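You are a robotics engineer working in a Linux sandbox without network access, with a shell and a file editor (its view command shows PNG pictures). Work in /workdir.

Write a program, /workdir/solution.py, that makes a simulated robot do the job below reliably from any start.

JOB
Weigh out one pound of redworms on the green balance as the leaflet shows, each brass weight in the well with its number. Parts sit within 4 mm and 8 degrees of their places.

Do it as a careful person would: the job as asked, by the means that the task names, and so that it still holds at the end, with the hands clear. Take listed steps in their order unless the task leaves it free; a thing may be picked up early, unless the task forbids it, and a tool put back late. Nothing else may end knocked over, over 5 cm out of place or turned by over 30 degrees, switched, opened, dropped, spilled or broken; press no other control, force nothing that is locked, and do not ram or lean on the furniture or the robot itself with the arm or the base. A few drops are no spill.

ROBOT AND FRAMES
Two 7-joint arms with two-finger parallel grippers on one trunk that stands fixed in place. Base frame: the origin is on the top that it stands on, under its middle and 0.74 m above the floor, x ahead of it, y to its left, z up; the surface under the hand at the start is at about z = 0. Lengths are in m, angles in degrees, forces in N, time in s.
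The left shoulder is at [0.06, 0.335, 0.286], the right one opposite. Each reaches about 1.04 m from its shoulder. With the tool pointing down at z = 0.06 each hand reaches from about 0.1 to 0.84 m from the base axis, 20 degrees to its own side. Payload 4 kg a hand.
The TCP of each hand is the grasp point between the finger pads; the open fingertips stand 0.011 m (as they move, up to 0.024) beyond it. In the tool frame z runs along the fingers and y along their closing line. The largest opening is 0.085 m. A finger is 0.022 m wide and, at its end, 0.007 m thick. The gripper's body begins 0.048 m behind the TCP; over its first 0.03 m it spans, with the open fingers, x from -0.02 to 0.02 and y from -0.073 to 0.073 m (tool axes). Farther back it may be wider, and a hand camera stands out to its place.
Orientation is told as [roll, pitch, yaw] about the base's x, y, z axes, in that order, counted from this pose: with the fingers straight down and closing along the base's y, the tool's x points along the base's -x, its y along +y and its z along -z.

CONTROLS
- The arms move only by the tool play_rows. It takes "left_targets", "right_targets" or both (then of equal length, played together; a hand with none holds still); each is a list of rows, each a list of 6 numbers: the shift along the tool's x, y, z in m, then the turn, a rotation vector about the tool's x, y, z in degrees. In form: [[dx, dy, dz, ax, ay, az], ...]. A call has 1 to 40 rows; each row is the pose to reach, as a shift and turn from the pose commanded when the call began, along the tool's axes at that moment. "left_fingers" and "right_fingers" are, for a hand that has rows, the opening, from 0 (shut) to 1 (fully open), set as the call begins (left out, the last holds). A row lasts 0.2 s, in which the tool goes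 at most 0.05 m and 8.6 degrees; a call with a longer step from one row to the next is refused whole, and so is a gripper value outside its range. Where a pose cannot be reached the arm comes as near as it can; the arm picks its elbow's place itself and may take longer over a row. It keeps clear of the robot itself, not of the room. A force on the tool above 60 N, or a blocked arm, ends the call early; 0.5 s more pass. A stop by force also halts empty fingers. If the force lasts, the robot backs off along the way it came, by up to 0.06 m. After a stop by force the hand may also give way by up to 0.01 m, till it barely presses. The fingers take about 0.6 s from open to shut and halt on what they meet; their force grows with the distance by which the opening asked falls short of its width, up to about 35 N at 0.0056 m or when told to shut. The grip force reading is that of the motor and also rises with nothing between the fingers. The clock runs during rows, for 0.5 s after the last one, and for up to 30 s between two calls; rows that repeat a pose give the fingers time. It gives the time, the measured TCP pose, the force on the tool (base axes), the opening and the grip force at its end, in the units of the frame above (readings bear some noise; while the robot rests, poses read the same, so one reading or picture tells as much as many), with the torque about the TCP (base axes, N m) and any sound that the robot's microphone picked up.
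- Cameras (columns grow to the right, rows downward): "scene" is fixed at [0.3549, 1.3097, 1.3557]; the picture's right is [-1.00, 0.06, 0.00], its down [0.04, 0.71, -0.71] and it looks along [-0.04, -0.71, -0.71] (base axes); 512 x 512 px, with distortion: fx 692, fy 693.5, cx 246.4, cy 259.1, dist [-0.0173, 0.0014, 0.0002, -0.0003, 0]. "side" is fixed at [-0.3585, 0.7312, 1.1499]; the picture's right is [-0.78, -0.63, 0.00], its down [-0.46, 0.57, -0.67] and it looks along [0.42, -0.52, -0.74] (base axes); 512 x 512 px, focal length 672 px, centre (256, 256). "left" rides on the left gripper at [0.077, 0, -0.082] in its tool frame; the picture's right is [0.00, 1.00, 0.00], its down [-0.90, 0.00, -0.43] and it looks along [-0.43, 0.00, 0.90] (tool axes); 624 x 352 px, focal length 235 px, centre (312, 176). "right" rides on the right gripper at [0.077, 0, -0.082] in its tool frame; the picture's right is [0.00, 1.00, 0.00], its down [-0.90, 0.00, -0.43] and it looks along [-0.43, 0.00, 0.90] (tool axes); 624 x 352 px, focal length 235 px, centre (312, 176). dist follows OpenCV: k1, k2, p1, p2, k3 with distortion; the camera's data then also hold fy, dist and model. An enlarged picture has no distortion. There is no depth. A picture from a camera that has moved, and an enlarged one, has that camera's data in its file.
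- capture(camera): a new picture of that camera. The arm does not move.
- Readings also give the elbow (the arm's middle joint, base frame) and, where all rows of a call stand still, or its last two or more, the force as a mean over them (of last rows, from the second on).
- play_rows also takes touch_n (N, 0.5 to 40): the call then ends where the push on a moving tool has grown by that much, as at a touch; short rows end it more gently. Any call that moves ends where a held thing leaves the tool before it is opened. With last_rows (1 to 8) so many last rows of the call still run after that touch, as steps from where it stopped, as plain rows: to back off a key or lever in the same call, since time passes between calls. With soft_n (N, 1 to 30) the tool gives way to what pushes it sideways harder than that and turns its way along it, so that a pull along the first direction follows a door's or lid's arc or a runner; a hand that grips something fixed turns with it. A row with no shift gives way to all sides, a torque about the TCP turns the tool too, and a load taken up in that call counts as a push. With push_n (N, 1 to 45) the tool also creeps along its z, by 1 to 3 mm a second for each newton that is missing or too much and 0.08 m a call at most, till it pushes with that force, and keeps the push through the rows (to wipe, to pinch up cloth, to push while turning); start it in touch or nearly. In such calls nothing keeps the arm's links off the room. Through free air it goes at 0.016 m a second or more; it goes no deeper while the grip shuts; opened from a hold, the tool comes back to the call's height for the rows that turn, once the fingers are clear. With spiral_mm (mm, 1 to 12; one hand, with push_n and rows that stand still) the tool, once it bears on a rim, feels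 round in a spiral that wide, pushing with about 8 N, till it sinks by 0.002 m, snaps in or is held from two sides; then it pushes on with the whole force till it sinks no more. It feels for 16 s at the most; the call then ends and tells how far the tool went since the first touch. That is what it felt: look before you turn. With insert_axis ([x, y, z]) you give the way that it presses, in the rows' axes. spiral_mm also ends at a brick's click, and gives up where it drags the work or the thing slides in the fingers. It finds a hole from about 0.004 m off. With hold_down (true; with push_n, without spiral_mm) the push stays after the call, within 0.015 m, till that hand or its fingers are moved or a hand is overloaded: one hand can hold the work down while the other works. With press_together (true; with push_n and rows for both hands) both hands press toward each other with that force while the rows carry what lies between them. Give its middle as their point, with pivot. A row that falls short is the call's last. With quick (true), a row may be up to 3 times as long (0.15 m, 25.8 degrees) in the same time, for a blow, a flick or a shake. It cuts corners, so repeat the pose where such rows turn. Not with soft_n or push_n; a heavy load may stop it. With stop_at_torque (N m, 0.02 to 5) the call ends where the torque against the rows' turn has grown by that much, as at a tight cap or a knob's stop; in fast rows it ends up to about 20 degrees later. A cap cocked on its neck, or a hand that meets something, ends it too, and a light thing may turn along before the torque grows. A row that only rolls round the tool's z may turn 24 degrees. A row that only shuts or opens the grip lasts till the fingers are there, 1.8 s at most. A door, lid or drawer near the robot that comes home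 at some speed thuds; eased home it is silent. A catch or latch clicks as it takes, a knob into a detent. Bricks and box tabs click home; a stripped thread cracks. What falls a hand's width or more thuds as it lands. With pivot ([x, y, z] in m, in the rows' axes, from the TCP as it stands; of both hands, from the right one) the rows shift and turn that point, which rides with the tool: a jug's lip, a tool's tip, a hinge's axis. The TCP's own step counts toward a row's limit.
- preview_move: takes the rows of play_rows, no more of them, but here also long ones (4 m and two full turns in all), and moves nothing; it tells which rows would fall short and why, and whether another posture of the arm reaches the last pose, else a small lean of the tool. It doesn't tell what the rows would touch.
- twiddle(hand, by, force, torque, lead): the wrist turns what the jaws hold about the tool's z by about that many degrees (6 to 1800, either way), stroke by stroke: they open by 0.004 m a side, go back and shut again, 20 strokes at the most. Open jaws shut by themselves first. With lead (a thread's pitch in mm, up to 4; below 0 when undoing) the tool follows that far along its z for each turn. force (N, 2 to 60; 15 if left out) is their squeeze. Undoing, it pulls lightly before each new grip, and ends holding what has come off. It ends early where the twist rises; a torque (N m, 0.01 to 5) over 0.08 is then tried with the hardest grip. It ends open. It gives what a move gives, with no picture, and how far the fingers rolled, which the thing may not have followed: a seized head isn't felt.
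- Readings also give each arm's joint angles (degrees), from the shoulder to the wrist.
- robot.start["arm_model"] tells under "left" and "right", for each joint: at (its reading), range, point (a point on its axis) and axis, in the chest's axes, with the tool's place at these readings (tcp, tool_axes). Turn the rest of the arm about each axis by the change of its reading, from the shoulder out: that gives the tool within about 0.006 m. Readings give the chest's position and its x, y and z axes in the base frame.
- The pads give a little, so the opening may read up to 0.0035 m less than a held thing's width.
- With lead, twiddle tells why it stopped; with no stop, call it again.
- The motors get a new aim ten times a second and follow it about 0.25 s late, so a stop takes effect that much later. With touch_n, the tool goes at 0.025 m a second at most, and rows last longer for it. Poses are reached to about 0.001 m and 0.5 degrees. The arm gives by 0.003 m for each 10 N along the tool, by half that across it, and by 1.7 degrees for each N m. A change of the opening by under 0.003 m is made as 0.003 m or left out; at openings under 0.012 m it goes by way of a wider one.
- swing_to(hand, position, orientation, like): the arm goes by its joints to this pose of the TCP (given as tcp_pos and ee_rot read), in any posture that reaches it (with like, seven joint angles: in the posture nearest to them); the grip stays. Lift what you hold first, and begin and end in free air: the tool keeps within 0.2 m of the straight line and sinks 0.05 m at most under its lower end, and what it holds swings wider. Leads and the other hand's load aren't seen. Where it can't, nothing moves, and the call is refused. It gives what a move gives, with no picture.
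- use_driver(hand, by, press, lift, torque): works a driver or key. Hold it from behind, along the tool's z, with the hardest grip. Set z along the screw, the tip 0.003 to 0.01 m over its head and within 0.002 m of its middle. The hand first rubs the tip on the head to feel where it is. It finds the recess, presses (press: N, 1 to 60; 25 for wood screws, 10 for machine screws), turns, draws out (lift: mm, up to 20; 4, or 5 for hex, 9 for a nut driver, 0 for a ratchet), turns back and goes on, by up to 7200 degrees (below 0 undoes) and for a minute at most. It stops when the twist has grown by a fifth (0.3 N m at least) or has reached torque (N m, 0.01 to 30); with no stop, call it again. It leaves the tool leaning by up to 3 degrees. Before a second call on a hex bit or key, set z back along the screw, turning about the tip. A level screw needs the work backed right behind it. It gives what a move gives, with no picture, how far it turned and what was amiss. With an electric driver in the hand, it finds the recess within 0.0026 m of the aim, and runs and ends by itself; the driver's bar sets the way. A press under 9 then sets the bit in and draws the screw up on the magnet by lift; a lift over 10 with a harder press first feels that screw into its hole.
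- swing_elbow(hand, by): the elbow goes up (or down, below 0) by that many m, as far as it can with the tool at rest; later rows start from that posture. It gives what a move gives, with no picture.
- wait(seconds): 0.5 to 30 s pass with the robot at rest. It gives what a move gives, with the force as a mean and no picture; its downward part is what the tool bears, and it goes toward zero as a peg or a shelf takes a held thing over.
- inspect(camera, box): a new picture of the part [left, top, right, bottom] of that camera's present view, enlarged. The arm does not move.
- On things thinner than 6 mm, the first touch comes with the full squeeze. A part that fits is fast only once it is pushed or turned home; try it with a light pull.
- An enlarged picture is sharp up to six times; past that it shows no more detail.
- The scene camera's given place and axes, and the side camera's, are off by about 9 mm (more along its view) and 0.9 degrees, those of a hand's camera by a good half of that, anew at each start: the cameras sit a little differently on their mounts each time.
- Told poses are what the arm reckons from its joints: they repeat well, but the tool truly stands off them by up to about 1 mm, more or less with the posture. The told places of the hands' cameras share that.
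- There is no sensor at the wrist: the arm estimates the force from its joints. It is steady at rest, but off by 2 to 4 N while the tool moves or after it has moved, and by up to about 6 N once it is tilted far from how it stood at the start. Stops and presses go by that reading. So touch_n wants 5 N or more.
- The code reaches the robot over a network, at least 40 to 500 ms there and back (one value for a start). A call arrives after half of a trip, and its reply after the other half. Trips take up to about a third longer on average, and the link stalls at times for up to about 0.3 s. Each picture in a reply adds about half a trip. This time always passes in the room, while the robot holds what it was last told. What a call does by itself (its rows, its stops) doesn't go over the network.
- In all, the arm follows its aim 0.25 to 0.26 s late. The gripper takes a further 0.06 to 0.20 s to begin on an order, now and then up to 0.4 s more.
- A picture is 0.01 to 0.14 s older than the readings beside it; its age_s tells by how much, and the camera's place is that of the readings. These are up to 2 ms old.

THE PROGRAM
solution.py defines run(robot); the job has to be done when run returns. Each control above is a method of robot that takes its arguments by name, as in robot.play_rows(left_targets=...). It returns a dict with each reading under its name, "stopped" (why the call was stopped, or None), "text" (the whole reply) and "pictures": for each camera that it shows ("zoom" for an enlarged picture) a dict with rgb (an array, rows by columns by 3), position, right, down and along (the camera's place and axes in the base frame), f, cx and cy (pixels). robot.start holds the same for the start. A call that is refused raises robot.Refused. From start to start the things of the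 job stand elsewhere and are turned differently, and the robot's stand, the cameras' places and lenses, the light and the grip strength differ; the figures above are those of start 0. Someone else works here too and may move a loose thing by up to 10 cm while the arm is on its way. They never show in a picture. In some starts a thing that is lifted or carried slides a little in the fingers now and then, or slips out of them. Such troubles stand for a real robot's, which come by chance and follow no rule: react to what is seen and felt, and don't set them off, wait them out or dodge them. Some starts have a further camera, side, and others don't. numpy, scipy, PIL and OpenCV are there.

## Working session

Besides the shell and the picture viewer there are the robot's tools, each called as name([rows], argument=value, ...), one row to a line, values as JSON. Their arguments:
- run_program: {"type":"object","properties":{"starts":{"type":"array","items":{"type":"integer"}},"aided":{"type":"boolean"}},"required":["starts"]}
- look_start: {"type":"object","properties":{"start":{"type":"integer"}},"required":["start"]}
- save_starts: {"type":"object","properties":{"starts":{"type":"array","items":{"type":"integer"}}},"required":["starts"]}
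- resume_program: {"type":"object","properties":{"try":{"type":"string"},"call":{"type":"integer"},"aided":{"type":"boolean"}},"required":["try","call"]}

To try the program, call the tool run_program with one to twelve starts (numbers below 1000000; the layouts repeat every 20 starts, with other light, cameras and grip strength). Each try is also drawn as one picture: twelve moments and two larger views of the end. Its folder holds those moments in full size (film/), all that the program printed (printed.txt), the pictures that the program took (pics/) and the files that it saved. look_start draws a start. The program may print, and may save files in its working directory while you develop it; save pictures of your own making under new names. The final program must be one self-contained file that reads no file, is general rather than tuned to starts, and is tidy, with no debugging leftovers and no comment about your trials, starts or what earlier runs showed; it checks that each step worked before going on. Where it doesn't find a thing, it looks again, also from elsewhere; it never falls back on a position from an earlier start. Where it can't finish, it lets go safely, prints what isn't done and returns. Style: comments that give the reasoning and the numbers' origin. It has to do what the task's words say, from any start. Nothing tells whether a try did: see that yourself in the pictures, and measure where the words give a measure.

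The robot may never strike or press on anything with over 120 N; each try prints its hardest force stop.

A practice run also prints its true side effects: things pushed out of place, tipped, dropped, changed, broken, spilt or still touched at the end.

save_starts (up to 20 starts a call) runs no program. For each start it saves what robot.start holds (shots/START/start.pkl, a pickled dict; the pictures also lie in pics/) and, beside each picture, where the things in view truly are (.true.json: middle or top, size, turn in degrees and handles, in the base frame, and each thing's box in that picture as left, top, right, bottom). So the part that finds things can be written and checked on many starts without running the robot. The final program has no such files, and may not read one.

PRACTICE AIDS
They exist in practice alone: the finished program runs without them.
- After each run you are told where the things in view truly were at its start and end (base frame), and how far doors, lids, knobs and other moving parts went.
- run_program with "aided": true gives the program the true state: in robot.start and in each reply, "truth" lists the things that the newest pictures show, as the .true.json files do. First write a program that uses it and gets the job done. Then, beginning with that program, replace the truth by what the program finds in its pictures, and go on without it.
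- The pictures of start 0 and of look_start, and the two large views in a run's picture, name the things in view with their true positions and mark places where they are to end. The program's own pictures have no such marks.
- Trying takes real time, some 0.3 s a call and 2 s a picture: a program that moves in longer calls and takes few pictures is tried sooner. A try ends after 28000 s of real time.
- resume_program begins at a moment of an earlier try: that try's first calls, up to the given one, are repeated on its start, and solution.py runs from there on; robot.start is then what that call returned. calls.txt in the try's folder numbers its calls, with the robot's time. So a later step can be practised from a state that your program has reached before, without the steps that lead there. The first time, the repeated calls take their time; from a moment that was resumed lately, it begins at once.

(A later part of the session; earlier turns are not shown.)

```bash
cd /workdir && cat src/00_head.py src/10_geometry.py src/20_shapes.py src/30_camera.py
```

```text
from collections import namedtuple
from contextlib import suppress
from functools import lru_cache
from itertools import product
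from operator import itemgetter

import cv2
import numpy as np
from scipy.linalg import block_diag
from scipy.spatial.transform import Rotation

# ----------------------------------------------------------------------------
# Rigid motions and convex solids
# ----------------------------------------------------------------------------
X, Y, Z = np.eye(3)


def rigid(shift=(0, 0, 0), turn=(0, 0, 0)):
    """Pose from a shift and a rotation vector in radians."""
    pose = np.eye(4)
    pose[:3, :3] = cv2.Rodrigues(np.asarray(turn, float))[0]
    pose[:3, 3] = shift
    return pose


def spin(axis, degrees):
    return rigid(turn=np.asarray(axis) * np.radians(degrees))


def inv(pose):
    back = np.eye(4)
    back[:3, :3] = pose[:3, :3].T
    back[:3, 3] = -pose[:3, :3].T @ pose[:3, 3]
    return back


def carry(pose, points):
    """Points given in a pose's frame, told in the frame that holds the pose."""
    return np.asarray(points) @ pose[:3, :3].T + pose[:3, 3]


def twist(pose):
    """The reverse of rigid(), as one vector of six."""
    return np.r_[pose[:3, 3], Rotation.from_matrix(pose[:3, :3]).as_rotvec()]


def unit(v):
    return v / np.maximum(np.linalg.norm(v, axis=-1, keepdims=True), 1e-12)


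def angle(a, b):
    return np.degrees(np.arccos(np.clip(unit(a) @ unit(b), -1, 1)))


def tilt(pose):
    return angle(pose[:3, 2], Z)


def heading(pose):
    return np.degrees(np.arctan2(pose[1, 0], pose[0, 0]))


def aligned(a, b):
    """The least turn that takes direction a to direction b."""
    axis = np.cross(a, b)
    if np.linalg.norm(axis) < 1e-9:
        axis = np.cross(a, X if abs(a[0]) < 0.9 else Y)
    return spin(unit(axis), angle(a, b))


def turned_about(pose, point, turn):
    return rigid(point) @ turn @ rigid(-np.asarray(point)) @ pose


def shifted(poses, back=0.0, up=0.0):
    """Tool poses drawn back along their own z and raised."""
    out = np.array(poses)
    out[..., :3, 3] += up * Z - back * out[..., :3, 2]
    return out


def blend(a, b, share):
    step = twist(inv(a) @ b) * share
    return a @ rigid(step[:3], step[3:])


# A convex solid is an array of planes (nx, ny, nz, d), inside where all n.p < d.
def box(x, y, z):
    return np.array([[-1, 0, 0, -x[0]], [1, 0, 0, x[1]], [0, -1, 0, -y[0]],
                     [0, 1, 0, y[1]], [0, 0, -1, -z[0]], [0, 0, 1, z[1]]], float)


def cone(z0, r0, z1, r1, x=0.0, y=0.0, sides=20):
    a = np.arange(sides) * 2 * np.pi / sides
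    n = unit(np.c_[np.cos(a), np.sin(a), np.full(sides, (r0 - r1) / (z1 - z0))])
    on = np.c_[x + r0 * np.cos(a), y + r0 * np.sin(a), np.full(sides, z0)]
    planes = np.r_[np.c_[n, (n * on).sum(1)], [[0, 0, -1, -z0], [0, 0, 1, z1]]]
    # A flat cone has a sharp rim, beside which distance() would err far low; an upright wall blunts it.
    wide = max(r0, r1)
    return np.r_[planes, cone(z0, wide, z1, wide, x, y, sides)] if 2 * abs(r0 - r1) > z1 - z0 else planes


def placed(solid, pose):
    n = solid[:, :3] @ pose[:3, :3].T
    return np.c_[n, solid[:, 3] + n @ pose[:3, 3]]


def distance(solid, points):
    """How far points lie outside a solid. It errs low at corners, the safe side."""
    return (points @ solid[:, :3].T - solid[:, 3]).max(-1)


def hidden(solids, eye, points, slack=0.0005):
    """Which points the solids, shrunk by slack, hide from the eye."""
    out = np.zeros(len(points), bool)
    if len(points) == 0:
        return out
    middle = points.mean(0)
    rays, radius = (points - eye).T, np.linalg.norm(points - middle, axis=1).max()
    for solid in solids:
        room = solid[:, 3] - slack - solid[:, :3] @ eye
        if np.maximum(room, room - solid[:, :3] @ (middle - eye) + radius).min() < 0:
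            continue  # the eye and all the points lie outside one and the same face
        rate = solid[:, :3] @ rays + 1e-15
        t = room[:, None] / rate
        out |= np.where(rate < 0, t, 0).max(0, initial=0) < np.where(rate < 0, 1, t).min(0, initial=1)
    return out


# ----------------------------------------------------------------------------
# The things of the job. Each frame has its origin in the middle of the foot,
# z up. Sizes are the parts' own, measured in enlarged pictures.
# ----------------------------------------------------------------------------
def line(a, b, step):
    """Points along an edge, each with its direction: rows of six."""
    a, b = np.array(a, float), np.array(b, float)
    n = max(1, round(np.linalg.norm(b - a) / step))
    return np.c_[a + (np.arange(n)[:, None] + 0.5) / n * (b - a), np.tile(unit(b - a), (n, 1))]


def loop(corners, step):
    return np.concatenate([line(a, b, step) for a, b in zip(corners, np.roll(corners, 1, 0))])


def oblong(hx, hy, z, step, x=0.0):
    return loop([(x - hx, -hy, z), (x + hx, -hy, z), (x + hx, hy, z), (x - hx, hy, z)], step)


def ring(r, z, step, x=0.0, y=0.0):
    a = np.linspace(0, 2 * np.pi, max(8, round(2 * np.pi * r / step)), endpoint=False)
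    return np.c_[x + r * np.cos(a), y + r * np.sin(a), z + 0 * a, -np.sin(a), np.cos(a), 0 * a]


def flanks(eye, z0, r0, z1, r1, step):
    """The two lines along which the eye grazes a cone."""
    r = r0 + (r1 - r0) * (eye[2] - z0) / (z1 - z0)
    half = np.arccos(np.clip(r / max(np.hypot(*eye[:2]), 1e-9), -1, 1))
    return np.concatenate([
        line((r0 * np.cos(a), r0 * np.sin(a), z0), (r1 * np.cos(a), r1 * np.sin(a), z1), step)
        for a in np.arctan2(eye[1], eye[0]) + np.array([-half, half])])


class Shape:
    """solids: what it fills. shell: points on its outside. edges(eye): what a picture shows.

    grips: the round stretches that fingers can take, as (z from, z to, diameter).
    face: the plane, as a pose, whose edges are searched for in the first pictures.
    gaudy: those of its solids that could be taken for brass or worms.
    turns: the turns about z, in degrees, after which it is the same thing in the same place.
    sure: a fit that finds this share of the edges needs no second try.
    """
    round = clear = level = False
    grips = gaudy = ()
    turns, sure = (0,), 0.78

    def finish(self, shell):
        self.shell = np.concatenate(shell)[:, :3]
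        self.middle = (self.shell.min(0) + self.shell.max(0)) / 2
        self.radius = np.linalg.norm(self.shell - self.middle, axis=1).max()
        self.foot = self.shell[self.shell[:, 2] == 0]

    def edges(self, eye):
        return self.creases


class Round(Shape):
    """A solid of revolution: a stack of cones (z0, r0, z1, r1)."""
    round, turns = True, range(0, 360, 15)

    def __init__(self, name, colour, stack, rings, grips, step, coloured=None):
        self.name, self.colour, self.stack, self.grips, self.step = name, colour, stack, grips, step
        self.solids = self.gaudy = [cone(*part, sides=24) for part in stack]
        self.creases = np.concatenate([ring(r, z, step) for z, r in rings])
        self.coloured = [np.array([ring(r0, z0, r0 / 3), ring(r1, z1, r1 / 3)])[..., :3]
                         for z0, r0, z1, r1 in coloured or stack]
        self.finish([ring(r0 + (r1 - r0) * t, z0 + (z1 - z0) * t, r0 / 2)
                     for z0, r0, z1, r1 in stack for t in np.linspace(0, 1, 2 + int((z1 - z0) / 0.012))])

    def edges(self, eye):
        return np.concatenate([self.creases] + [flanks(eye, *part, self.step) for part in self.stack])


def weight(ounces, r, h):
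    """A body of radius r and height h under the neck and knob that all weights share."""
    neck, knob, bevel, top = 0.0047, 0.00793, 0.001, h + 0.018
    stack = [(0, r - bevel, bevel, r), (bevel, r, h, r), (h, r, h + 0.003, neck), (h + 0.003, neck, h + 0.009, neck),
             (h + 0.009, knob, top - bevel, knob), (top - bevel, knob, top, knob - bevel)]
    rings = [(0, r - bevel), (bevel, r), (h, r), (h + 0.009, knob), (top - bevel, knob), (top, knob - bevel)]
    return Round(f"{ounces} oz weight", "brass", stack, rings,
                 [(bevel, h, 2 * r), (h + 0.009, top - bevel, 2 * knob)], 0.001)


EIGHT, FOUR, TWO = weight(8, 0.01746, 0.0248), weight(4, 0.01389, 0.0177), weight(2, 0.01087, 0.0114)
WEIGHTS = (EIGHT, FOUR, TWO)


class Cup(Round):
    """An open cup with a clear wall, full of worms."""
    clear = True
    FOOT, RIM, HEIGHT = 0.0236, 0.0278, 0.0672

    def __init__(self):
        super().__init__("cup of redworms", "red", [(0, self.FOOT, self.HEIGHT, self.RIM)],
                         [(0, self.FOOT), (self.HEIGHT, self.RIM)], [(0.015, 0.064, 0.055), (0.002, 0.028, 0.051)],
                         0.002, coloured=[(0.002, 0.022, 0.061, 0.025)])

    def facing(self, eye, points):
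        """How squarely the eye sees the wall's outside at these points; below 0 it is turned away."""
        outward = np.c_[unit(points[:, :2]), np.full(len(points), (self.FOOT - self.RIM) / self.HEIGHT)]
        return (unit(eye - points) * outward).sum(1)

    def edges(self, eye):
        """Within the outline only the near rim shows, and only where the wall is seen aslant and looks milky."""
        z, facing = self.creases[:, 2], self.facing(eye, self.creases[:, :3])
        unseen = np.where(z > 0, (eye[2] > z) & (facing > 0.75), (eye[2] < z) & (facing > 0))
        return np.r_[self.creases[~unseen], flanks(eye, *self.stack[0], self.step)]

    def near_rim(self, eye, points):
        return (points[:, 2] == self.HEIGHT) & (eye[2] > self.HEIGHT) & (self.facing(eye, points) > 0.1)


CUP = Cup()


class Tray(Shape):
    """A square slab with four wells, a post to lift it by and a foot that fits its pan."""
    HALF, UNDER, FLOOR, TOP, PITCH = 0.064, 0.012, 0.016, 0.024, 0.032
    POST = (TOP, 0.007, 0.062, 0.007)
    grips = [(TOP, 0.062, 0.014)]

    def __init__(self, name, colour, foot, wells, turns):
        self.name, self.colour, self.tint, self.turns = name, colour, colour, turns
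        self.face = rigid(self.TOP * Z)
        self.wells = [(i * self.PITCH, j * self.PITCH, r) for i, j, r in wells]
        side = (-self.HALF, self.HALF)
        self.solids = [box(side, side, (self.UNDER, self.TOP)), cone(*self.POST),
                       box((-foot[0], foot[0]), (-foot[1], foot[1]), (0, self.UNDER))]
        self.creases = np.concatenate(
            [oblong(self.HALF, self.HALF, self.TOP, 0.003), oblong(self.HALF, self.HALF, self.UNDER, 0.006),
             ring(0.0065, 0.0617, 0.003)] + [ring(r, self.TOP, 0.003, x, y) for x, y, r in self.wells])
        self.finish([oblong(self.HALF, self.HALF, z, 0.012) for z in (self.UNDER, self.TOP)]
                    + [oblong(*foot, 0, 0.015), ring(0.007, 0.062, 0.01)])

    def edges(self, eye):
        return np.concatenate([self.creases, flanks(eye, *self.POST, 0.004)])

    def seat(self, x, y):
        return rigid((x, y, self.FLOOR))


# Seen from the dial's face, as in the leaflet: 8 oz back left, 4 oz back right, 2 oz in front.
PLATE = Tray("black weight plate", "black", (0.0517, 0.0397),
             [(-1, 1, 0.01875), (1, 1, 0.01525), (-1, -1, 0.0123), (1, -1, 0.0123)], (0,))
HOLDER = Tray("white cup holder", "white", (0.0457, 0.0457),
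              [(-1, 1, 0.0257), (1, 1, 0.0257), (-1, -1, 0.0257), (1, -1, 0.0257)], (0, 90, 180, 270))


class Balance(Shape):
    """x runs from the left pan to the right one; the dial faces -y. lean is the right pan's rise."""
    name, colour, tint, level = "green balance", "green", "white", True
    sure = 1  # a pan's rim shows as three lines side by side, and a fit that is one line off finds most of them
    ARM, FLOOR, RIM, UNDER, WALL = 0.085, 0.077, 0.0853, 0.073, 0.0031
    TRAVEL = 0.003  # the beam stops at 2 degrees
    LOWEST = 0.0733  # a tray's foot in a pan that is down on its stop
    PANS = {-1: (0.0532, 0.0412), 1: (0.0472, 0.0472)}  # inner half sizes

    def __init__(self, lean=0.0):
        self.lean, self.face = lean, rigid(self.RIM * Z)
        self.solids = [box((-0.135, 0.135), (-0.052, 0.052), (0, 0.013)),
                       box((-0.11, 0.11), (-0.028, 0.028), (0.013, 0.035)),
                       box((-0.02, 0.02), (-0.028, 0.028), (0.035, 0.058)),
                       box((-0.005, 0.005), (0.005, 0.015), (0.058, 0.107)),
                       box((-0.017, 0.017), (0.0098, 0.0142), (0.107, 0.138))]
        self.gaudy = [box((-0.05, 0.05), (-0.034, 0.034), (0.013, 0.056)), self.solids[-1]]  # pins, nameplate, dial
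        creases = [oblong(0.1348, 0.0518, 0.0125, 0.008), oblong(0.1342, 0.0512, 0, 0.012),
                   oblong(0.017, 0.0022, 0.138, 0.004) + [0, 0.012, 0, 0, 0, 0]]
        for side, (ix, iy) in self.PANS.items():
            x, up, ox, oy = side * self.ARM, side * lean, ix + self.WALL, iy + self.WALL
            tall = (self.UNDER + up, self.RIM + up)
            self.solids += [box((x - ox, x + ox), (-oy, oy), (tall[0], self.FLOOR + up))]
            self.solids += [box((x - ox, x + ox), y, tall) for y in ((-oy, -iy), (iy, oy))]
            self.solids += [box(s, (-oy, oy), tall) for s in ((x - ox, x - ix), (x + ix, x + ox))]
            creases += [oblong(ix, iy, self.RIM + up, 0.005, x), oblong(ix, iy, self.FLOOR + up, 0.005, x),
                        oblong(ox, oy, self.RIM + up, 0.005, x), oblong(ox, oy, self.UNDER + up, 0.005, x)]
        self.creases = np.concatenate(creases)
        self.finish([self.creases[::5]])

    def seat(self, x, y):
        return rigid((x, y, self.FLOOR + np.sign(x) * self.lean))


class Board(Shape):
    name, colour, tint = "board", "wood", "wood"
    HALF, THICK = (0.17, 0.1425), 0.009

    def __init__(self):
        hx, hy = self.HALF
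        self.face = rigid(self.THICK * Z)
        self.solids = [box((-hx, hx), (-hy, hy), (0, self.THICK))]
        self.creases = oblong(hx, hy, self.THICK, 0.008)
        self.finish([self.creases[::4]])


class Leaflet(Shape):
    """A card that leans back on its stand. Its frame lies as the base's; it faces -x."""
    name, colour, tint = "leaflet", "white", "white"
    FOOT, HEAD, HALF = np.array([-0.0965, 0, 0]), np.array([0.055, 0, 0.265]), 0.21

    def __init__(self):
        front = unit(np.cross(self.HEAD - self.FOOT, Y))
        self.face = rigid((self.FOOT + self.HEAD) / 2) @ aligned(Z, front)
        self.solids = [np.r_[box((-0.0965, 0.0965), (-self.HALF, self.HALF), (0, 0.265)),
                             [np.r_[front, front @ self.FOOT]]]]
        self.gaudy, wide = self.solids, self.HALF * Y
        self.creases = loop([self.FOOT - wide, self.FOOT + wide, self.HEAD + wide, self.HEAD - wide], 0.008)
        self.finish([self.creases[::4], oblong(0.0965, self.HALF, 0, 0.05)])


class Floor(Shape):
    """What shows past the bench's left end and near edge, in the leaflet's frame. Parts of it are yellowish."""
    name = "floor"

    def __init__(self):
        far, below = (-3, 3), (-0.1, -0.04)
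        self.solids = self.gaudy = [box(far, (0.7, 3), below), box((-3, -0.7), far, below)]
        self.finish([oblong(3, 3, -0.1, 1)])


BOARD, LEAFLET, FLOOR = Board(), Leaflet(), Floor()
BALANCE, *TIPPED = [Balance(lean * Balance.TRAVEL) for lean in (0, -1, 1)]


class Thing:
    """A shape at a pose in the base frame."""

    def __init__(self, shape, pose):
        self.shape, self.pose = shape, pose

    @property
    def middle(self):
        return carry(self.pose, self.shape.middle)

    @property
    def shell(self):
        return carry(self.pose, self.shape.shell)

    @property
    def solids(self):
        return [placed(solid, self.pose) for solid in self.shape.solids]


# ----------------------------------------------------------------------------
# Pictures
# ----------------------------------------------------------------------------
def camera_pose(picture):
    pose = rigid(picture["position"])
    pose[:3, :3] = Rotation.from_matrix(np.c_[picture["right"], picture["down"], picture["along"]]).as_matrix()
    return pose


def ramp(value, low, high):
    return np.clip((value - low) / (high - low), 0, 1)


def sample(image, uv):
    """The image's values at pixel places; zero outside it."""
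    flat = np.asarray(uv, np.float32).reshape(-1, 2)
    padded = np.resize(flat, (len(flat) // 1000 + 1, 1000, 2))  # remap wants a map of modest sides
    values = cv2.remap(image, padded, None, cv2.INTER_LINEAR).reshape(-1, *image.shape[2:])
    return values[:len(flat)].reshape(*np.shape(uv)[:-1], *image.shape[2:])


def chroma(rgb):
    """log(red / green), log(green / blue) and the green level. The 4 keeps grain in the dark down."""
    r, g, b = cv2.split(cv2.GaussianBlur(rgb, (0, 0), 0.7) + 4)
    return np.log(r / g), np.log(g / b), g


class Camera:
    """A hand's camera: where it is said to sit on the tool, how far that is off, and its colour cast."""
    # The mounts are off by "a good half" of 9 mm and 0.9 degrees, more along the view.
    DOUBT = np.r_[0.004, 0.004, 0.009, np.radians([0.4, 0.4, 0.4])]

    def __init__(self, start, hand):
        picture = start["pictures"][hand]
        self.told = inv(tool_pose(start, hand)) @ camera_pose(picture)
        self.f, self.centre = picture["f"], np.array([picture["cx"], picture["cy"]])
        self.size = np.array(picture["rgb"].shape[1::-1])
        self.error = np.eye(4)
        self.cast = (0.0, 0.0)

    @property
    def mount(self):
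        return self.told @ self.error

    def balance_white(self, views):
        """The bench is grey and fills more of the pictures than anything else does."""
        u, v, g = (np.concatenate([c[::3, ::3].ravel() for c in channel])
                   for channel in zip(*(chroma(view.rgb) for view in views)))
        pale = (g > 70) & (g < 215) & (u + v < 0.45)
        count, us, vs = np.histogram2d(u[pale], v[pale], 70, [[-0.3, 0.4], [-0.3, 0.4]])
        i, j = np.unravel_index(cv2.GaussianBlur(count, (0, 0), 1.5).argmax(), count.shape)
        self.cast = (float(us[i]) + 0.005, float(vs[j]) + 0.005)


class View:
    """A picture with the pose from which it was taken."""
    # The tool stands off its told pose by up to 1 mm, differently in each posture.
    DOUBT = np.r_[0.0004, 0.0004, 0.0004, np.radians([0.07, 0.07, 0.07])]

    def __init__(self, camera, picture, width):
        self.camera, self.rgb = camera, picture["rgb"].astype(np.float32)
        self.f, self.centre = picture["f"], np.array([picture["cx"], picture["cy"]]) - 0.5
        self.size = np.array(self.rgb.shape[1::-1])
        self.told, self.error = camera_pose(picture), np.eye(4)
        self.tool = self.told @ inv(camera.told)
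        self.fingers = [placed(solid, self.tool) for solid in finger_solids(width)]
        self.colour, self.outline = lru_cache(self.colour), lru_cache(self.outline)

    @property
    def pose(self):
        return self.told @ self.camera.error @ self.error

    @property
    def eye(self):
        return self.pose[:3, 3]

    def project(self, points):
        """Pixel places. What lies behind the camera lands far outside the picture."""
        seen = carry(inv(self.pose), points)
        return np.clip(seen[..., :2] / np.maximum(seen[..., 2:], 1e-4) * self.f + self.centre, -2e4, 2e4)

    def inside(self, uv, margin=0):
        return ((uv >= margin) & (uv <= self.size - 1 - margin)).all(-1)

    def scale(self, point):
        """Pixels to the metre at that point."""
        return self.f / max(carry(inv(self.pose), point)[2], 0.02)

    def colour(self, name):
        """How much each pixel looks like that stuff, from 0 to 1.

        Against the grey bench, in (u, v) of chroma(): the boards lie at (0.14, 0.23), brass
        from (0, 0.4) to (0.5, 2), worms from (0.4, 0) to (1.2, 0.5), the balance at (-0.4, 0.25).
        """
        u, v, g = chroma(self.rgb)
        u, v = u - self.camera.cast[0], v - self.camera.cast[1]
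        if name == "brass":
            return ramp(v - u, 0.25, 0.45) * ramp(u + (g / 400) ** 2, 0.04, 0.12)
        if name == "red":
            return ramp(u - v, 0.12, 0.3) * ramp(u, 0.15, 0.3) * ramp(g * np.exp(u), 20, 35)
        if name == "green":
            return ramp(-u, 0.15, 0.3) * ramp(-u - v, -0.2, -0.05)
        wood = ramp(u + v, 0.15, 0.25) * ramp(-np.abs(v - u - 0.12), -0.3, -0.2) * ramp(g, 40, 70)
        if name == "wood":
            return wood
        # Black and white are told by their level against the pale surfaces round about.
        pale = ramp(g, 50, 80) * ramp(-np.abs(v - u), -0.3, -0.2)
        small = cv2.resize(np.dstack([g * pale, pale]), None, fx=0.125, fy=0.125, interpolation=cv2.INTER_AREA)
        small = cv2.GaussianBlur(small, (0, 0), 8)
        level = g / cv2.resize(small[..., 0] / (small[..., 1] + 1e-6) + 1, tuple(self.size))
        grey = ramp(-np.hypot(u, v), -0.3, -0.18)
        return grey * ramp(-level, -0.7, -0.5) if name == "black" else grey * (1 - wood) * ramp(level, 0.95, 1.15)

    def outline(self, shape, pose, gaudy):
        """The pixels that a shape covers (None: the fingers), with 2 mm to spare. pose comes as bytes, to be cached."""
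        step = 4
        j, i = np.meshgrid(*(np.arange(step / 2 - 0.5, n, step) for n in self.size))
        rays = unit(np.dstack([(np.dstack([j, i]) - self.centre) / self.f, np.ones(i.shape)])) @ self.pose[:3, :3].T
        mask, solids = np.ones(i.shape, bool), self.fingers
        if shape:
            pose = np.frombuffer(pose).reshape(4, 4)
            mask = np.linalg.norm(np.cross(rays, carry(pose, shape.middle) - self.eye), axis=2) < shape.radius + 0.01
            solids = [placed(solid, pose) for solid in (shape.gaudy if gaudy else shape.solids)]
        mask[mask] = hidden(solids, self.eye, self.eye + 2 * rays[mask], -0.002)
        return mask

    def free(self, known, gaudy=True):
        """1 where the picture shows neither the fingers nor a known thing (or its gaudy parts), else 0."""
        masks = [self.outline(None, None, False)] + [self.outline(t.shape, t.pose.tobytes(), gaudy) for t in known]
        return cv2.resize(1 - np.any(masks, 0).astype(np.float32), tuple(self.size))
```

```bash
cd /workdir && cat src/40_kinematics.py src/45_room.py src/50_arm.py src/55_look.py
```

```text
# ----------------------------------------------------------------------------
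# Kinematics, from robot.start["arm_model"]
# ----------------------------------------------------------------------------
HANDS = ("left", "right")
# The tool's axes at orientation [0, 0, 0]: fingers down, closing along y.
FINGERS_DOWN = np.diag([-1.0, 1.0, -1.0, 1.0])


def tool_pose(reply, hand):
    pose = np.eye(4)
    pose[:3, :3] = Rotation.from_euler("xyz", reply[hand + "_ee_rot"], degrees=True).as_matrix()
    pose[:3, 3] = reply[hand + "_tcp_pos"]
    return pose @ FINGERS_DOWN


def turns(axis, radians):
    """Rotation matrices about one axis for an array of angles."""
    k = np.cross(np.eye(3), axis)
    radians = radians[:, None, None]
    return np.eye(3) + np.sin(radians) * k + (1 - np.cos(radians)) * (k @ k)


class Chain:
    """One arm. Postures are rows of seven angles in degrees."""

    def __init__(self, start, hand):
        model = start["arm_model"][hand]
        chest = rigid(start["chest position"])
        chest[:3, :3] = np.array(start["chest axes"]).T
        self.at = np.array(model["at"])
        self.range = np.array(model["range"])
        self.points = carry(chest, model["point"])
        self.axes = unit(np.array(model["axis"]) @ chest[:3, :3].T)
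        self.tool = rigid(carry(chest, model["tcp"]))
        self.tool[:3, :3] = Rotation.from_matrix(
            chest[:3, :3] @ np.array(model["tool_axes"]).T).as_matrix()
        # With all joints at zero the arm stands straight up, its axes along
        # z, y, z, y, z, y, z: that gives the lengths and signs for solve().
        tool, points, axes = (a[0] for a in self.forward(np.zeros((1, 7))))
        self.signs = np.sign(axes.sum(1))
        self.straight = tool[:3, :3]
        self.shoulder = np.r_[points[0, :2], points[1, 2]]
        self.upper, self.fore = points[3, 2] - points[1, 2], points[5, 2] - points[3, 2]
        self.hand = tool[2, 3] - points[5, 2]

    def forward(self, q):
        """For each posture: the tool's pose, and each joint's point and axis."""
        n = len(q)
        r, p = np.tile(np.eye(3), (n, 1, 1)), np.zeros((n, 3))
        points, axes = np.empty((n, 7, 3)), np.empty((n, 7, 3))
        for j in range(7):
            points[:, j], axes[:, j] = r @ self.points[j] + p, r @ self.axes[j]
            r = r @ turns(self.axes[j], np.radians(q[:, j] - self.at[j]))
            p = points[:, j] - r @ self.points[j]
        tool = np.tile(np.eye(4), (n, 1, 1))
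        tool[:, :3, :3], tool[:, :3, 3] = r @ self.tool[:3, :3], r @ self.tool[:3, 3] + p
        return tool, points, axes

    def pose(self, q):
        return self.forward(np.array([q], float))[0][0]

    def follow(self, q, poses, steps=4):
        """The postures nearest to q that reach the poses, and which of them do."""
        q = np.array(q, float)
        for step in range(steps + 1):
            tool, points, axes = self.forward(q)
            off = poses[:, :3, :3] @ tool[:, :3, :3].transpose(0, 2, 1)
            miss = np.c_[poses[:, :3, 3] - tool[:, :3, 3],
                         0.3 * Rotation.from_matrix(off).as_rotvec()]
            if step == steps:
                return q, np.linalg.norm(miss, axis=1) < 0.001
            jac = np.concatenate([np.cross(axes, tool[:, None, :3, 3] - points), 0.3 * axes], 2)
            gram = jac.transpose(0, 2, 1) @ jac + 1e-5 * np.eye(6)
            q += np.degrees(np.clip(jac @ np.linalg.solve(gram, miss[..., None]), -0.3, 0.3)[..., 0])

    def slack(self, q):
        """Degrees left to the nearest joint limit."""
        return np.minimum(q - self.range[:, 0], self.range[:, 1] - q).min(-1)

    def solve(self, poses, swivels=(0, -25, 25, -50, 50)):
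        """Postures for the poses, and the index of the pose that each one reaches.

        The third joint is set to each swivel (0 keeps the elbow up); shoulder,
        elbow and wrist then follow as for ball joints, and follow() takes up
        the centimetre by which the real links are set off sideways.
        """
        index = np.repeat(np.arange(len(poses)), len(swivels))
        poses = poses[index]
        t3 = np.radians(np.tile(swivels, len(poses) // len(swivels)))
        w = poses[:, :3, 3] - self.hand * poses[:, :3, 2] - self.shoulder
        cos4 = ((w ** 2).sum(1) - self.upper ** 2 - self.fore ** 2) / (2 * self.upper * self.fore)
        t4 = np.arccos(np.clip(cos4, -1, 1))
        bent = self.fore * np.sin(t4)
        out = np.sqrt(np.maximum((w[:, :2] ** 2).sum(1) - (bent * np.sin(t3)) ** 2, 0))
        t1 = np.arctan2(w[:, 1], w[:, 0]) - np.arctan2(bent * np.sin(t3), out)
        t2 = np.arctan2(out, w[:, 2]) - np.arctan2(bent * np.cos(t3), self.upper + self.fore * np.cos(t4))
        arm = turns(Z, t1) @ turns(Y, t2) @ turns(Z, t3) @ turns(Y, t4)
        m = arm.transpose(0, 2, 1) @ poses[:, :3, :3] @ self.straight.T
        # Of the wrist's two solutions, the one that stays clear of the fifth joint's limits.
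        side = np.where(m[:, 0, 2] > -0.7 * np.hypot(m[:, 0, 2], m[:, 1, 2]), 1, -1)
        t5 = np.arctan2(side * m[:, 1, 2], side * m[:, 0, 2])
        t6 = side * np.arccos(np.clip(m[:, 2, 2], -1, 1))
        t7 = np.arctan2(side * m[:, 2, 1], -side * m[:, 2, 0])
        q = (np.degrees(np.c_[t1, t2, t3, t4, t5, t6, t7]) * self.signs + 180) % 360 - 180
        near = (np.abs(cos4) < 1) & (self.slack(q) > -5)
        if not near.any():
            return np.zeros((0, 7)), np.zeros(0, int)
        q, reached = self.follow(q[near], poses[near], 3)
        good = reached & (self.slack(q) > 0)
        return q[good], index[near][good]


# ----------------------------------------------------------------------------
# Clearance: the arm and hand as balls, everything else as convex solids
# ----------------------------------------------------------------------------
FULL_OPENING = 0.085
PAD_HALF, PAD_LENGTH, PAD_THICK = 0.011, 0.0375, 0.0075
AMPLE = 0.03  # more clearance than this counts for no more


def fingertip(width):
    """How far the tips stand beyond the TCP: they ride on links 57.5 mm long."""
    return np.sqrt(0.0575 ** 2 - (width / 2 - 0.0057) ** 2) - 0.033


def knuckles(width):
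    """(y, z) of a finger's inner and outer pin, and of the pins that their links hang from."""
    a, tip = width / 2, fingertip(width)
    return np.array([[a + 0.008, tip - 0.0445], [a + 0.026, tip - 0.051],
                     [0.013, -0.0775], [0.062, -0.062 - 0.3 * width]])


@lru_cache(maxsize=None)
def hand_balls(width):
    """Rows of (x, y, z, radius) in the tool frame that cover the hand at this opening."""
    a, tip = width / 2, fingertip(width)
    inner, outer, inner_top, outer_top = knuckles(width)
    r = PAD_THICK / 2
    finger = [(x, a + 0.0105, tip - 0.011 - 0.006 * k, 0.0035) for x in (-0.004, 0.004) for k in range(6)]
    finger += [(x, a + r, tip - r - 0.005 * k, r)
               for x in np.linspace(r - PAD_HALF, PAD_HALF - r, 4) for k in range(7)]
    finger += [(x, y, tip, 0) for x in (-PAD_HALF, 0, PAD_HALF) for y in (a, a + PAD_THICK)]
    finger += [(x, *p, 0.007) for x in (-0.008, 0.008) for p in np.linspace(inner, outer, 3)]
    finger += [(x, *p, 0.007) for x in (-0.013, 0.013) for p in np.linspace(inner, inner_top, 6)[1:]]
    finger += [(x, *p, 0.009) for x in (-0.011, 0.011) for p in np.linspace(outer, outer_top, 4)[1:]]
    finger += [(0, 0.01, -0.063, 0.016), (0, 0.028, -0.085, 0.018), (0.052, 0.03, -0.15, 0.028)]
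    # The body, the camera with its bracket, and the small box opposite.
    body = [(0, 0, z, 0.048) for z in (-0.138, -0.175, -0.215, -0.255)]
    body += [(0.082, 0, -0.099, 0.026), (0.05, 0, -0.115, 0.018), (0.052, 0, -0.15, 0.028),
             (-0.04, 0, -0.094, 0.023)]
    finger = np.array(finger)
    return np.r_[finger, finger * [1, -1, 1, 1], body]


def finger_solids(width):
    """What of the fingers stands in their own camera's view, in the tool frame."""
    a, tip = width / 2, fingertip(width)
    spans = [(PAD_HALF, a, a + PAD_THICK, tip - PAD_LENGTH, tip),
             (0.008, a + PAD_THICK, a + 0.014, tip - 0.04, tip - 0.006),
             (0.016, a + 0.001, a + 0.034, -0.06, tip - 0.037), (0.02, 0, 0.073, -0.09, -0.046)]
    return [box((-hx, hx), sorted((s * y0, s * y1)), (z0, z1))
            for hx, y0, y1, z0, z1 in spans for s in (-1, 1)]


def link_balls(points):
    """Balls along the upper arm and forearm, for each posture's joint points."""
    shoulder, elbow, wrist = points[:, 1, None], points[:, 3, None], points[:, 5, None]
    t = np.linspace(0.2, 1, 5)[None, :, None]
    centres = np.concatenate([shoulder + t * (elbow - shoulder), elbow + t * (wrist - elbow)], 1)
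    return centres, np.array([0.06, 0.055, 0.055, 0.06, 0.075, 0.06, 0.05, 0.05, 0.055, 0.065])


def spread(poses, balls):
    """The balls' centres at each of the poses."""
    return balls[:, :3] @ poses[:, :3, :3].transpose(0, 2, 1) + poses[:, None, :3, 3]


class Room:
    """All that the arms must not run into."""
    # The bench is 1.4 m wide and stands in a corner, under a shelf, with the leaflet at its
    # back, in the middle. These bounds are counted from the leaflet, with 2 cm to spare.
    RIGHT_WALL, LEFT_END, BACK_WALL, SHELF_FRONT, SHELF_UNDER = -0.68, 0.68, 0.09, -0.16, 0.68
    COLUMN, SELF_MARGIN = 0.046, 0.010  # an arm's foot, and how far the robot keeps off itself

    def __init__(self, shoulders):
        self.things = []
        # Hands travel above this height, so that a thing that is not where it is believed to be
        # comes to no harm: first above the balance's dial, once that is found above the cups.
        self.travel = 0.14
        self.columns = [cone(0, self.COLUMN, s[2], self.COLUMN, s[0], s[1]) for s in shoulders]
        self.shoulders = np.array(shoulders)
        # The camera mast between the arms: foot, clamp, and a pole that leans back.
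        pole = placed(cone(0, 0.025, 0.9, 0.025, sides=8), rigid(0.1 * Z) @ spin(Y, -14))
        self.mast = [cone(0, 0.048, 0.08, 0.048), box((-0.12, 0.078), (-0.032, 0.032), (0.06, 0.115)), pole]

    def set_bounds(self, x, y_min, y_max):
        """x: that of the leaflet."""
        self.x_max, self.span, far = x + self.BACK_WALL, (y_min, y_max), (-2, 2)
        self.walls = [box((self.x_max, 2), far, far), box(far, (-2, y_min), far), box(far, (y_max, 2), (-2, 0.3)),
                      box((x + self.SHELF_FRONT, 2), far, (self.SHELF_UNDER, 2))]

    def assume_bounds(self, rightmost):
        """Until the leaflet is seen, only the space close round the arms counts as free."""
        self.set_bounds(0.62, min(-0.46, rightmost), 0.75)
        self.walls += [placed(LEAFLET.solids[0], rigid((0.61, y, 0))) for y in (-0.2, 0.1, 0.4)]

    def learn_bounds(self, leaflet):
        x, y = leaflet.pose[:2, 3]
        self.set_bounds(x, y + self.RIGHT_WALL, y + self.LEFT_END)

    def gap(self, centres, radii, skip=(), columns=True, floor=0.0):
        """The least clearance of each row of balls."""
        gaps = np.minimum(centres[..., 2] - radii - floor, AMPLE)
        # Each row's bounding ball spares the test against what is far off.
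        middles = centres.mean(1)
        reach = (np.linalg.norm(centres - middles[:, None], axis=2) + radii).max(1) + AMPLE
        solids = [(solid, 0) for solid in self.walls + self.mast]
        solids += [(solid, self.SELF_MARGIN) for solid in self.columns if columns]
        for solid, margin in solids:
            rows = np.flatnonzero(distance(solid, middles) < reach + margin)
            gaps[rows] = np.minimum(gaps[rows], distance(solid, centres[rows]) - radii - margin)
        for thing in self.things:
            if thing in skip:
                continue
            rows = np.flatnonzero(np.linalg.norm(middles - thing.middle, axis=1) < reach + thing.shape.radius)
            i, j = np.nonzero(np.linalg.norm(centres[rows] - thing.middle, axis=2)
                              < thing.shape.radius + radii + AMPLE)
            i = rows[i]
            for solid in thing.solids if len(i) else ():
                gaps[i, j] = np.minimum(gaps[i, j], distance(solid, centres[i, j]) - radii[j])
        return gaps.min(1)

    def blockers(self, skip=()):
        """The solids that can hide a thing from a camera."""
        return self.columns + self.mast + [s for t in self.things if t not in skip for s in t.solids]


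# ----------------------------------------------------------------------------
# An arm: its state, its clearance and its moves
# ----------------------------------------------------------------------------
class Setback(Exception):
    """A move or step did not go as planned. doubted: things that may not be where they were believed to be."""

    def __init__(self, reason, *doubted):
        super().__init__(reason)
        self.doubted = doubted


class NoWay(Setback):
    """A move was not begun, for want of a free way."""


class Arm:
    TRANSIT = 0.02  # clearance asked of a swing, whose way is known less well than that of rows

    def __init__(self, robot, name, chain, room):
        self.robot, self.name, self.chain, self.room = robot, name, chain, room
        self.camera, self.other = Camera(robot.start, name), None
        self.lag = np.eye(4)  # from the pose that the last picture told to the one that was asked
        self.held, self.grip = None, None  # the thing in the fingers, and its pose in the tool frame
        self.read(robot.start)

    def read(self, reply, aim=None):
        """Rows count from the commanded pose, so that is kept unless the arm stopped or fell far short.

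        The measured pose bears 0.4 mm of noise, and gives by 3 mm under 10 N.
        """
        self.q = np.array(reply[self.name + "_joint angles"])
        self.width = reply[self.name + "_width"]
        self.force = np.array(reply[self.name + "_contact_force"])
        self.pose = tool_pose(reply, self.name)
        miss = twist(inv(aim) @ self.pose) if aim is not None else np.ones(6)
        reached = not reply["stopped"] and np.linalg.norm(miss[:3]) < 0.007 and np.linalg.norm(miss[3:]) < 0.05
        if reached:
            self.pose = aim
        if self.held:
            self.held.pose = self.pose @ self.grip
            if self.width < 0.004:  # the thinnest part of anything is a weight's neck, 9 mm
                lost, self.held = self.held, None
                raise Setback(f"the {lost.shape.name} slipped out of the fingers", lost)
        return reached

    def look(self, thing=None, spare=0.0):
        """A picture from the hand's camera, enlarged to the thing and that much round it."""
        picture = None
        if thing:
            seen = carry(inv(self.pose @ self.camera.mount), thing.shell)
            depth = np.maximum(seen[:, 2:], 0.02)
            uv, margin = seen[:, :2] / depth * self.camera.f + self.camera.centre, spare * self.camera.f / depth
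            corners = np.clip([(uv - margin).min(0), (uv + margin).max(0)], 0, self.camera.size).astype(int)
            part = (corners[1] - corners[0]) / self.camera.size
            if part.min() > 0.02 and part.max() < 0.9:
                picture = self.robot.inspect(camera=self.name, box=corners.ravel().tolist())["pictures"]["zoom"]
        view = View(self.camera, picture or self.robot.capture(camera=self.name)["pictures"][self.name], self.width)
        self.lag = inv(view.tool) @ self.pose
        return view

    # -- clearance ------------------------------------------------------------
    def balls(self):
        balls = hand_balls(round(self.width, 3))
        if self.held:
            balls = np.r_[balls, np.c_[carry(self.grip, self.held.shape.shell), np.zeros(len(self.held.shape.shell))]]
        return balls

    def hand_gap(self, poses, balls, skip=(), floor=0.0):
        return self.room.gap(spread(poses, balls), balls[:, 3], [self.held, *skip], floor=floor)

    def body(self, q, balls):
        """Centres and radii of the large balls of hand and arm."""
        tool, points, _ = self.chain.forward(q)
        links, radii = link_balls(points)
        large = np.r_[balls[balls[:, 3] > 0.02], [[0, 0, -0.035, 0.08]]]
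        return np.concatenate([links, spread(tool, large)], 1), np.r_[radii, large[:, 3]]

    def arm_gap(self, q, balls):
        """Clearance of the links from the room, and of links and hand from the rest of the robot."""
        mine, radii = self.body(q, balls)
        gap = self.room.gap(mine[:, :10], radii[:10], [self.held], columns=False)
        theirs, their_radii = self.other.body(self.other.q[None], self.other.balls())
        theirs = np.r_[theirs[0], self.other.chain.shoulder - [0 * Z, 0.1 * Z, 0.2 * Z]]
        their_radii = np.r_[their_radii, 0.07, 0.05, 0.05]
        apart = np.linalg.norm(mine[:, :, None] - theirs, axis=3) - radii[:, None] - their_radii
        own = np.concatenate([np.tile(self.chain.shoulder, (len(q), 1, 1)), mine[:, :3]], 1)
        folded = np.linalg.norm(mine[:, 9:, None] - own[:, None], axis=3) - radii[9:, None] - 0.06
        return np.minimum(gap, np.minimum(apart.min((1, 2)), folded.min((1, 2))) - Room.SELF_MARGIN)

    def gaps(self, q, floor=0.0):
        balls = self.balls()
        return np.array([self.hand_gap(self.chain.forward(q)[0], balls, floor=floor), self.arm_gap(q, balls)])

    def gap(self, q, floor=0.0):
        return self.gaps(q, floor).min(0)

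    def effort(self, q, start=None):
        """A cost for reaching postures: travel, a swivelled elbow, a straight wrist, near limits."""
        travel = np.abs(q - (self.q if start is None else start)) @ [1, 1, 0.7, 0.7, 0.5, 0.5, 0.4]
        return (travel / 400 + np.abs(q[:, 2]) / 150 + np.maximum(25 - np.abs(q[:, 5]), 0) / 25
                + np.maximum(12 - self.chain.slack(q), 0) / 12)

    # -- ways through free air ------------------------------------------------
    def clear_between(self, a, b, need, floor=0.0):
        q = np.linspace(a, b, 2 + int(np.abs(b - a).max() / 1.5))
        return self.gap(q[::6], floor).min() >= need and self.gap(q, floor).min() >= need

    def raised(self, q, height):
        """The postures that lift the tool from q, leaning it upright on the way if need be."""
        pose = self.chain.pose(q)
        outward = unit((pose[:3, 3] - self.chain.shoulder) * [1, 1, 0])
        for away in (0, 0.5, 1):
            up, reached = self.chain.follow([q], (rigid(height * (Z + away * outward)) @ pose)[None], 6)
            if reached[0] and self.chain.slack(up)[0] > 1:
                return up[0]
        return q

    def route(self, goal):
        """Postures to swing through to the goal: straight if free, else over the top, else round."""
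        start = self.q
        needs = np.clip(self.gap(np.array([start, goal])), -0.002, self.TRANSIT) - 0.001
        # If an end is in a narrow place, the way to it may be as narrow, but only if no wider one is found.
        for need in dict.fromkeys([self.TRANSIT - 0.001, max(needs.min(), 0.002)]):
            for h0, h1 in ((0, 0), (0.05, 0), (0, 0.05), (0.06, 0.06), (0.12, 0.04), (0.04, 0.12),
                           (0.12, 0.12), (0.2, 0.1), (0.1, 0.2), (0.2, 0.2)):
                a = self.raised(start, h0) if h0 else start
                b = self.raised(goal, h1) if h1 else goal
                if (self.clear_between(a, b, need, self.room.travel + self.TRANSIT - need)
                        and self.clear_between(start, a, needs[0]) and self.clear_between(b, goal, needs[1])):
                    return [a, b, goal]
        return self.detour(start, goal, needs)

    def detour(self, start, goal, needs):
        """Grows a tree of free swings from each end, through random postures, until they meet."""
        rng = np.random.default_rng(0)
        trees = [[[start]], [[goal]]]
        low, high = np.minimum(start, goal) - 35, np.maximum(start, goal) + 35
        for turn in range(400):
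            side = turn % 2
            aim = np.clip(rng.uniform(low, high), *(self.chain.range + [3, -3]).T)
            way = min(trees[side], key=lambda w: np.abs(w[-1] - aim).sum())
            aim = way[-1] + (aim - way[-1]) * rng.uniform(0.15, 0.7)
            if self.gap(aim[None], self.room.travel)[0] < self.TRANSIT or not self.clear_between(way[-1], aim, needs[side]):
                continue
            trees[side].append(way + [aim])
            back = min(trees[1 - side], key=lambda w: np.abs(w[-1] - aim).sum())
            if self.clear_between(aim, back[-1], needs[1 - side]):
                way = way + [aim] + back[::-1]
                return (way[::-1] if side else way)[1:]
        raise NoWay(f"no free way for the {self.name} arm")

    def escape(self, need):
        """If the clearance is less than need, makes a short straight move along which it only grows."""
        now = self.gaps(self.q[None])
        if now.min() >= need:
            return
        best, goal, lengths = now.min(), None, np.linspace(0.01, 0.15, 15)
        # Back along the fingers is the way they came; another must be clearly better to be taken.
        for way in [-self.pose[:3, 2], *unit(np.array([w for w in product((-1, 0, 1), repeat=3) if any(w)]))]:
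            poses = np.array([rigid(length * way) @ self.pose for length in lengths])
            q, reached = self.chain.follow(np.tile(self.q, (len(poses), 1)), poses, 8)
            gaps = self.gaps(q)
            # Hand and links each keep what clearance they have won, up to the need.
            growing = (gaps > np.minimum(np.maximum.accumulate(np.c_[now, gaps[:, :-1]], 1), need) - 0.001).all(0)
            merit = np.where(np.cumprod(growing & reached & (self.chain.slack(q) > 0)),
                             np.minimum(gaps.min(0), self.TRANSIT + 0.005) - 0.02 * lengths, -1)
            if merit.max() > best + 0.002:
                best, goal = merit.max(), poses[merit.argmax()]
        if goal is not None:
            self.move([goal], step=0.008)

    def go(self, goal, pose=None):
        """Swings to a posture; pose is the exact one that it stands for."""
        self.escape(0.002)
        way = self.route(goal)
        for i, q in enumerate(way):
            # Swings of at most 70 degrees stay near the straight line, as swing_to demands.
            # The last joint only spins the tool.
            span = np.abs(q - self.q) * [1, 1, 1, 1, 1, 1, 0.4]
            last = i == len(way) - 1
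            if not last and (np.abs(q - self.q).max() < 1 or np.array_equal(q, goal)):
                continue
            stops = np.linspace(self.q, q, 2 + int(span.max() / 70))[1:]
            for k, stop in enumerate(stops):
                exact = last and pose is not None and k == len(stops) - 1
                self.swing(stop, pose if exact else self.chain.pose(stop))

    def visit(self, poses):
        """Goes to the easiest of the poses that is free. Tells whether there was one."""
        q, index = self.chain.solve(np.array(poses))
        free = np.flatnonzero(self.gap(q) > 0.01) if len(q) else index
        for i in free[np.argsort(self.effort(q[free]) + index[free])[:3]]:
            with suppress(NoWay):
                self.go(q[i], poses[index[i]])
                return True
        return False

    def park(self):
        """Out of the other arm's way: to its own side, as far as the wall allows, and well above the bench."""
        side = np.sign(self.chain.shoulder[1])
        spot = np.array([0.3, max(0.55 * side, self.room.span[0] + 0.14), 0.34])
        if np.linalg.norm(self.pose[:3, 3] - spot) > 0.01:
            if not self.visit([rigid(spot) @ spin(Z, side * yaw) @ FINGERS_DOWN for yaw in (170, 130, 90)]):
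                raise NoWay(f"no room to park the {self.name} arm")

    def swing(self, q, pose):
        turn = Rotation.from_matrix((pose @ FINGERS_DOWN)[:3, :3]).as_euler("xyz", degrees=True)
        try:
            reply = self.robot.swing_to(hand=self.name, position=pose[:3, 3].tolist(),
                                        orientation=turn.tolist(), like=q.tolist())
        except self.robot.Refused:
            between = np.linspace(self.q, q, 3 + int(np.abs(q - self.q).max() / 10))[1:-1]
            if not self.move([*self.chain.forward(between)[0], pose], step=0.03):
                raise Setback(f"the {self.name} arm could not swing there")
            return
        if not self.read(reply, pose):
            raise Setback(f"the {self.name} arm stopped on its way: {reply['stopped']}")

    # -- straight moves -------------------------------------------------------
    def rows(self, poses, step):
        rows, at = [], self.pose
        for pose in poses:
            change = twist(inv(at) @ pose)
            n = int(max(np.linalg.norm(change[:3]) / step, np.degrees(np.linalg.norm(change[3:])) / 6)) + 1
            rows += [twist(inv(self.pose) @ blend(at, pose, k / n)) for k in range(1, n + 1)]
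            at = pose
        return [[*row[:3].tolist(), *np.degrees(row[3:]).tolist()] for row in rows]

    def move(self, poses, step=0.012, **options):
        """Straight lines through the poses, step metres a row. Tells whether it got there."""
        rows = self.rows(poses, step)
        if len(rows) > 40:
            half = len(poses) // 2
            first = poses[:half] if half else [blend(self.pose, poses[0], 0.5)]
            return self.move(first, step, **options) and self.move(poses[half:], step, **options)
        return self.read(self.robot.play_rows(**{self.name + "_targets": rows}, **options), poses[-1])

    def set_fingers(self, width):
        """Five rows at rest give the fingers their 0.6 s and the delay before they begin."""
        reply = self.robot.play_rows(**{self.name + "_targets": [[0] * 6] * 5,
                                        self.name + "_fingers": float(np.clip(width / FULL_OPENING, 0, 1))})
        self.read(reply, self.pose)

    def open(self):
        """Opens the fingers wide, out of the camera's view, after rising as far as that takes."""
        if self.width < FULL_OPENING - 0.005:
            for up in (0, 0.03, 0.06, 0.1):
                pose = shifted(self.pose, 0, up)
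                if self.hand_gap(pose[None], hand_balls(FULL_OPENING))[0] > 0.005:
                    break
            if up:
                self.move([pose])
            self.set_fingers(FULL_OPENING)


# ----------------------------------------------------------------------------
# Where to look from
# ----------------------------------------------------------------------------
def survey_poses(side, turn):
    """Poses from which a hand's camera sees its half of the bench from all round. Each turn gives others."""
    stations = [(0.37, 0.30, -15, 0), (0.35, 0, 90, 10), (0.36, 0.12, 140, 0), (0.33, 0.35, 180, 0), (0.33, 0.55, 150, 10)]
    aside = 0.05 * np.sign(turn) * np.array([np.cos(2 * turn), np.sin(2 * turn), 0])
    return [rigid(aside + [x, side * y, 0.32]) @ spin(Z, side * (yaw + 50 * turn)) @ spin(Y, pitch) @ FINGERS_DOWN
            for x, y, yaw, pitch in stations]


def viewpoints(arm, thing, slant, unlike, farther=0.0):
    """Postures from which the arm's camera sees the thing well, the best first.

    slant: the wanted angle of the line of sight from the vertical. unlike: camera poses to differ from.
    """
    mount, poses, cost = arm.camera.mount, [], []
    ranges = 0.21 + 0.9 * thing.shape.radius + farther + np.array([0, 0.04, 0.08])
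    for yaw, pitch, roll in product(range(0, 360, 15), (-30, -15, 0, 15, 30), (-25, 0, 25)):
        tool = spin(Z, yaw) @ spin(Y, pitch) @ spin(X, roll) @ FINGERS_DOWN
        camera = tool @ mount
        sight = camera[:3, :3] @ unit(Z - 0.15 * Y)  # a little above the picture's centre, clear of the fingers
        off = abs(angle(sight, -Z) - slant)
        if off < 25:
            alike = sum(max(0, 1 - np.linalg.norm(twist(inv(c) @ camera)[3:]) / 1.6)
                        + max(0, 1 - angle(sight, thing.middle - c[:3, 3]) / 50) for c in unlike)
            for k, reach in enumerate(ranges):
                poses.append(rigid(thing.middle - reach * sight - camera[:3, 3]) @ tool)
                cost.append(off / 25 + 0.2 * k + abs(roll) / 100 + abs(pitch) / 150 + 1.5 * alike)
    poses, cost = np.array(poses), np.array(cost)
    q, index = arm.chain.solve(poses, (0, -30, 30))
    cost = cost[index] + arm.effort(q)
    blockers, own = arm.room.blockers([thing]), finger_solids(arm.width)
    shell = thing.shell[::max(1, len(thing.shape.shell) // 40)] + 0.003 * Z  # a little up, off what it stands on
    found = []
    for batch in np.array_split(np.argsort(cost), len(cost) // 40 + 1):
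        if len(batch) == 0 or (found and cost[batch[0]] > min(c for c, _ in found)):
            break
        for i in batch[arm.gap(q[batch], arm.room.travel) >= Arm.TRANSIT]:
            tool = poses[index[i]]
            lost = hidden(blockers, (tool @ mount)[:3, 3], shell)
            lost |= hidden(own, mount[:3, 3], carry(inv(tool), shell), -0.003)
            seen = carry(inv(tool @ mount), shell)
            lost |= (np.abs(seen[:, :2]) / seen[:, 2:] * arm.camera.f > 0.47 * arm.camera.size).any(1)
            found.append((cost[i] + 5 * lost.mean(), i))
    return [q[i] for _, i in sorted(found)[:4]]
```

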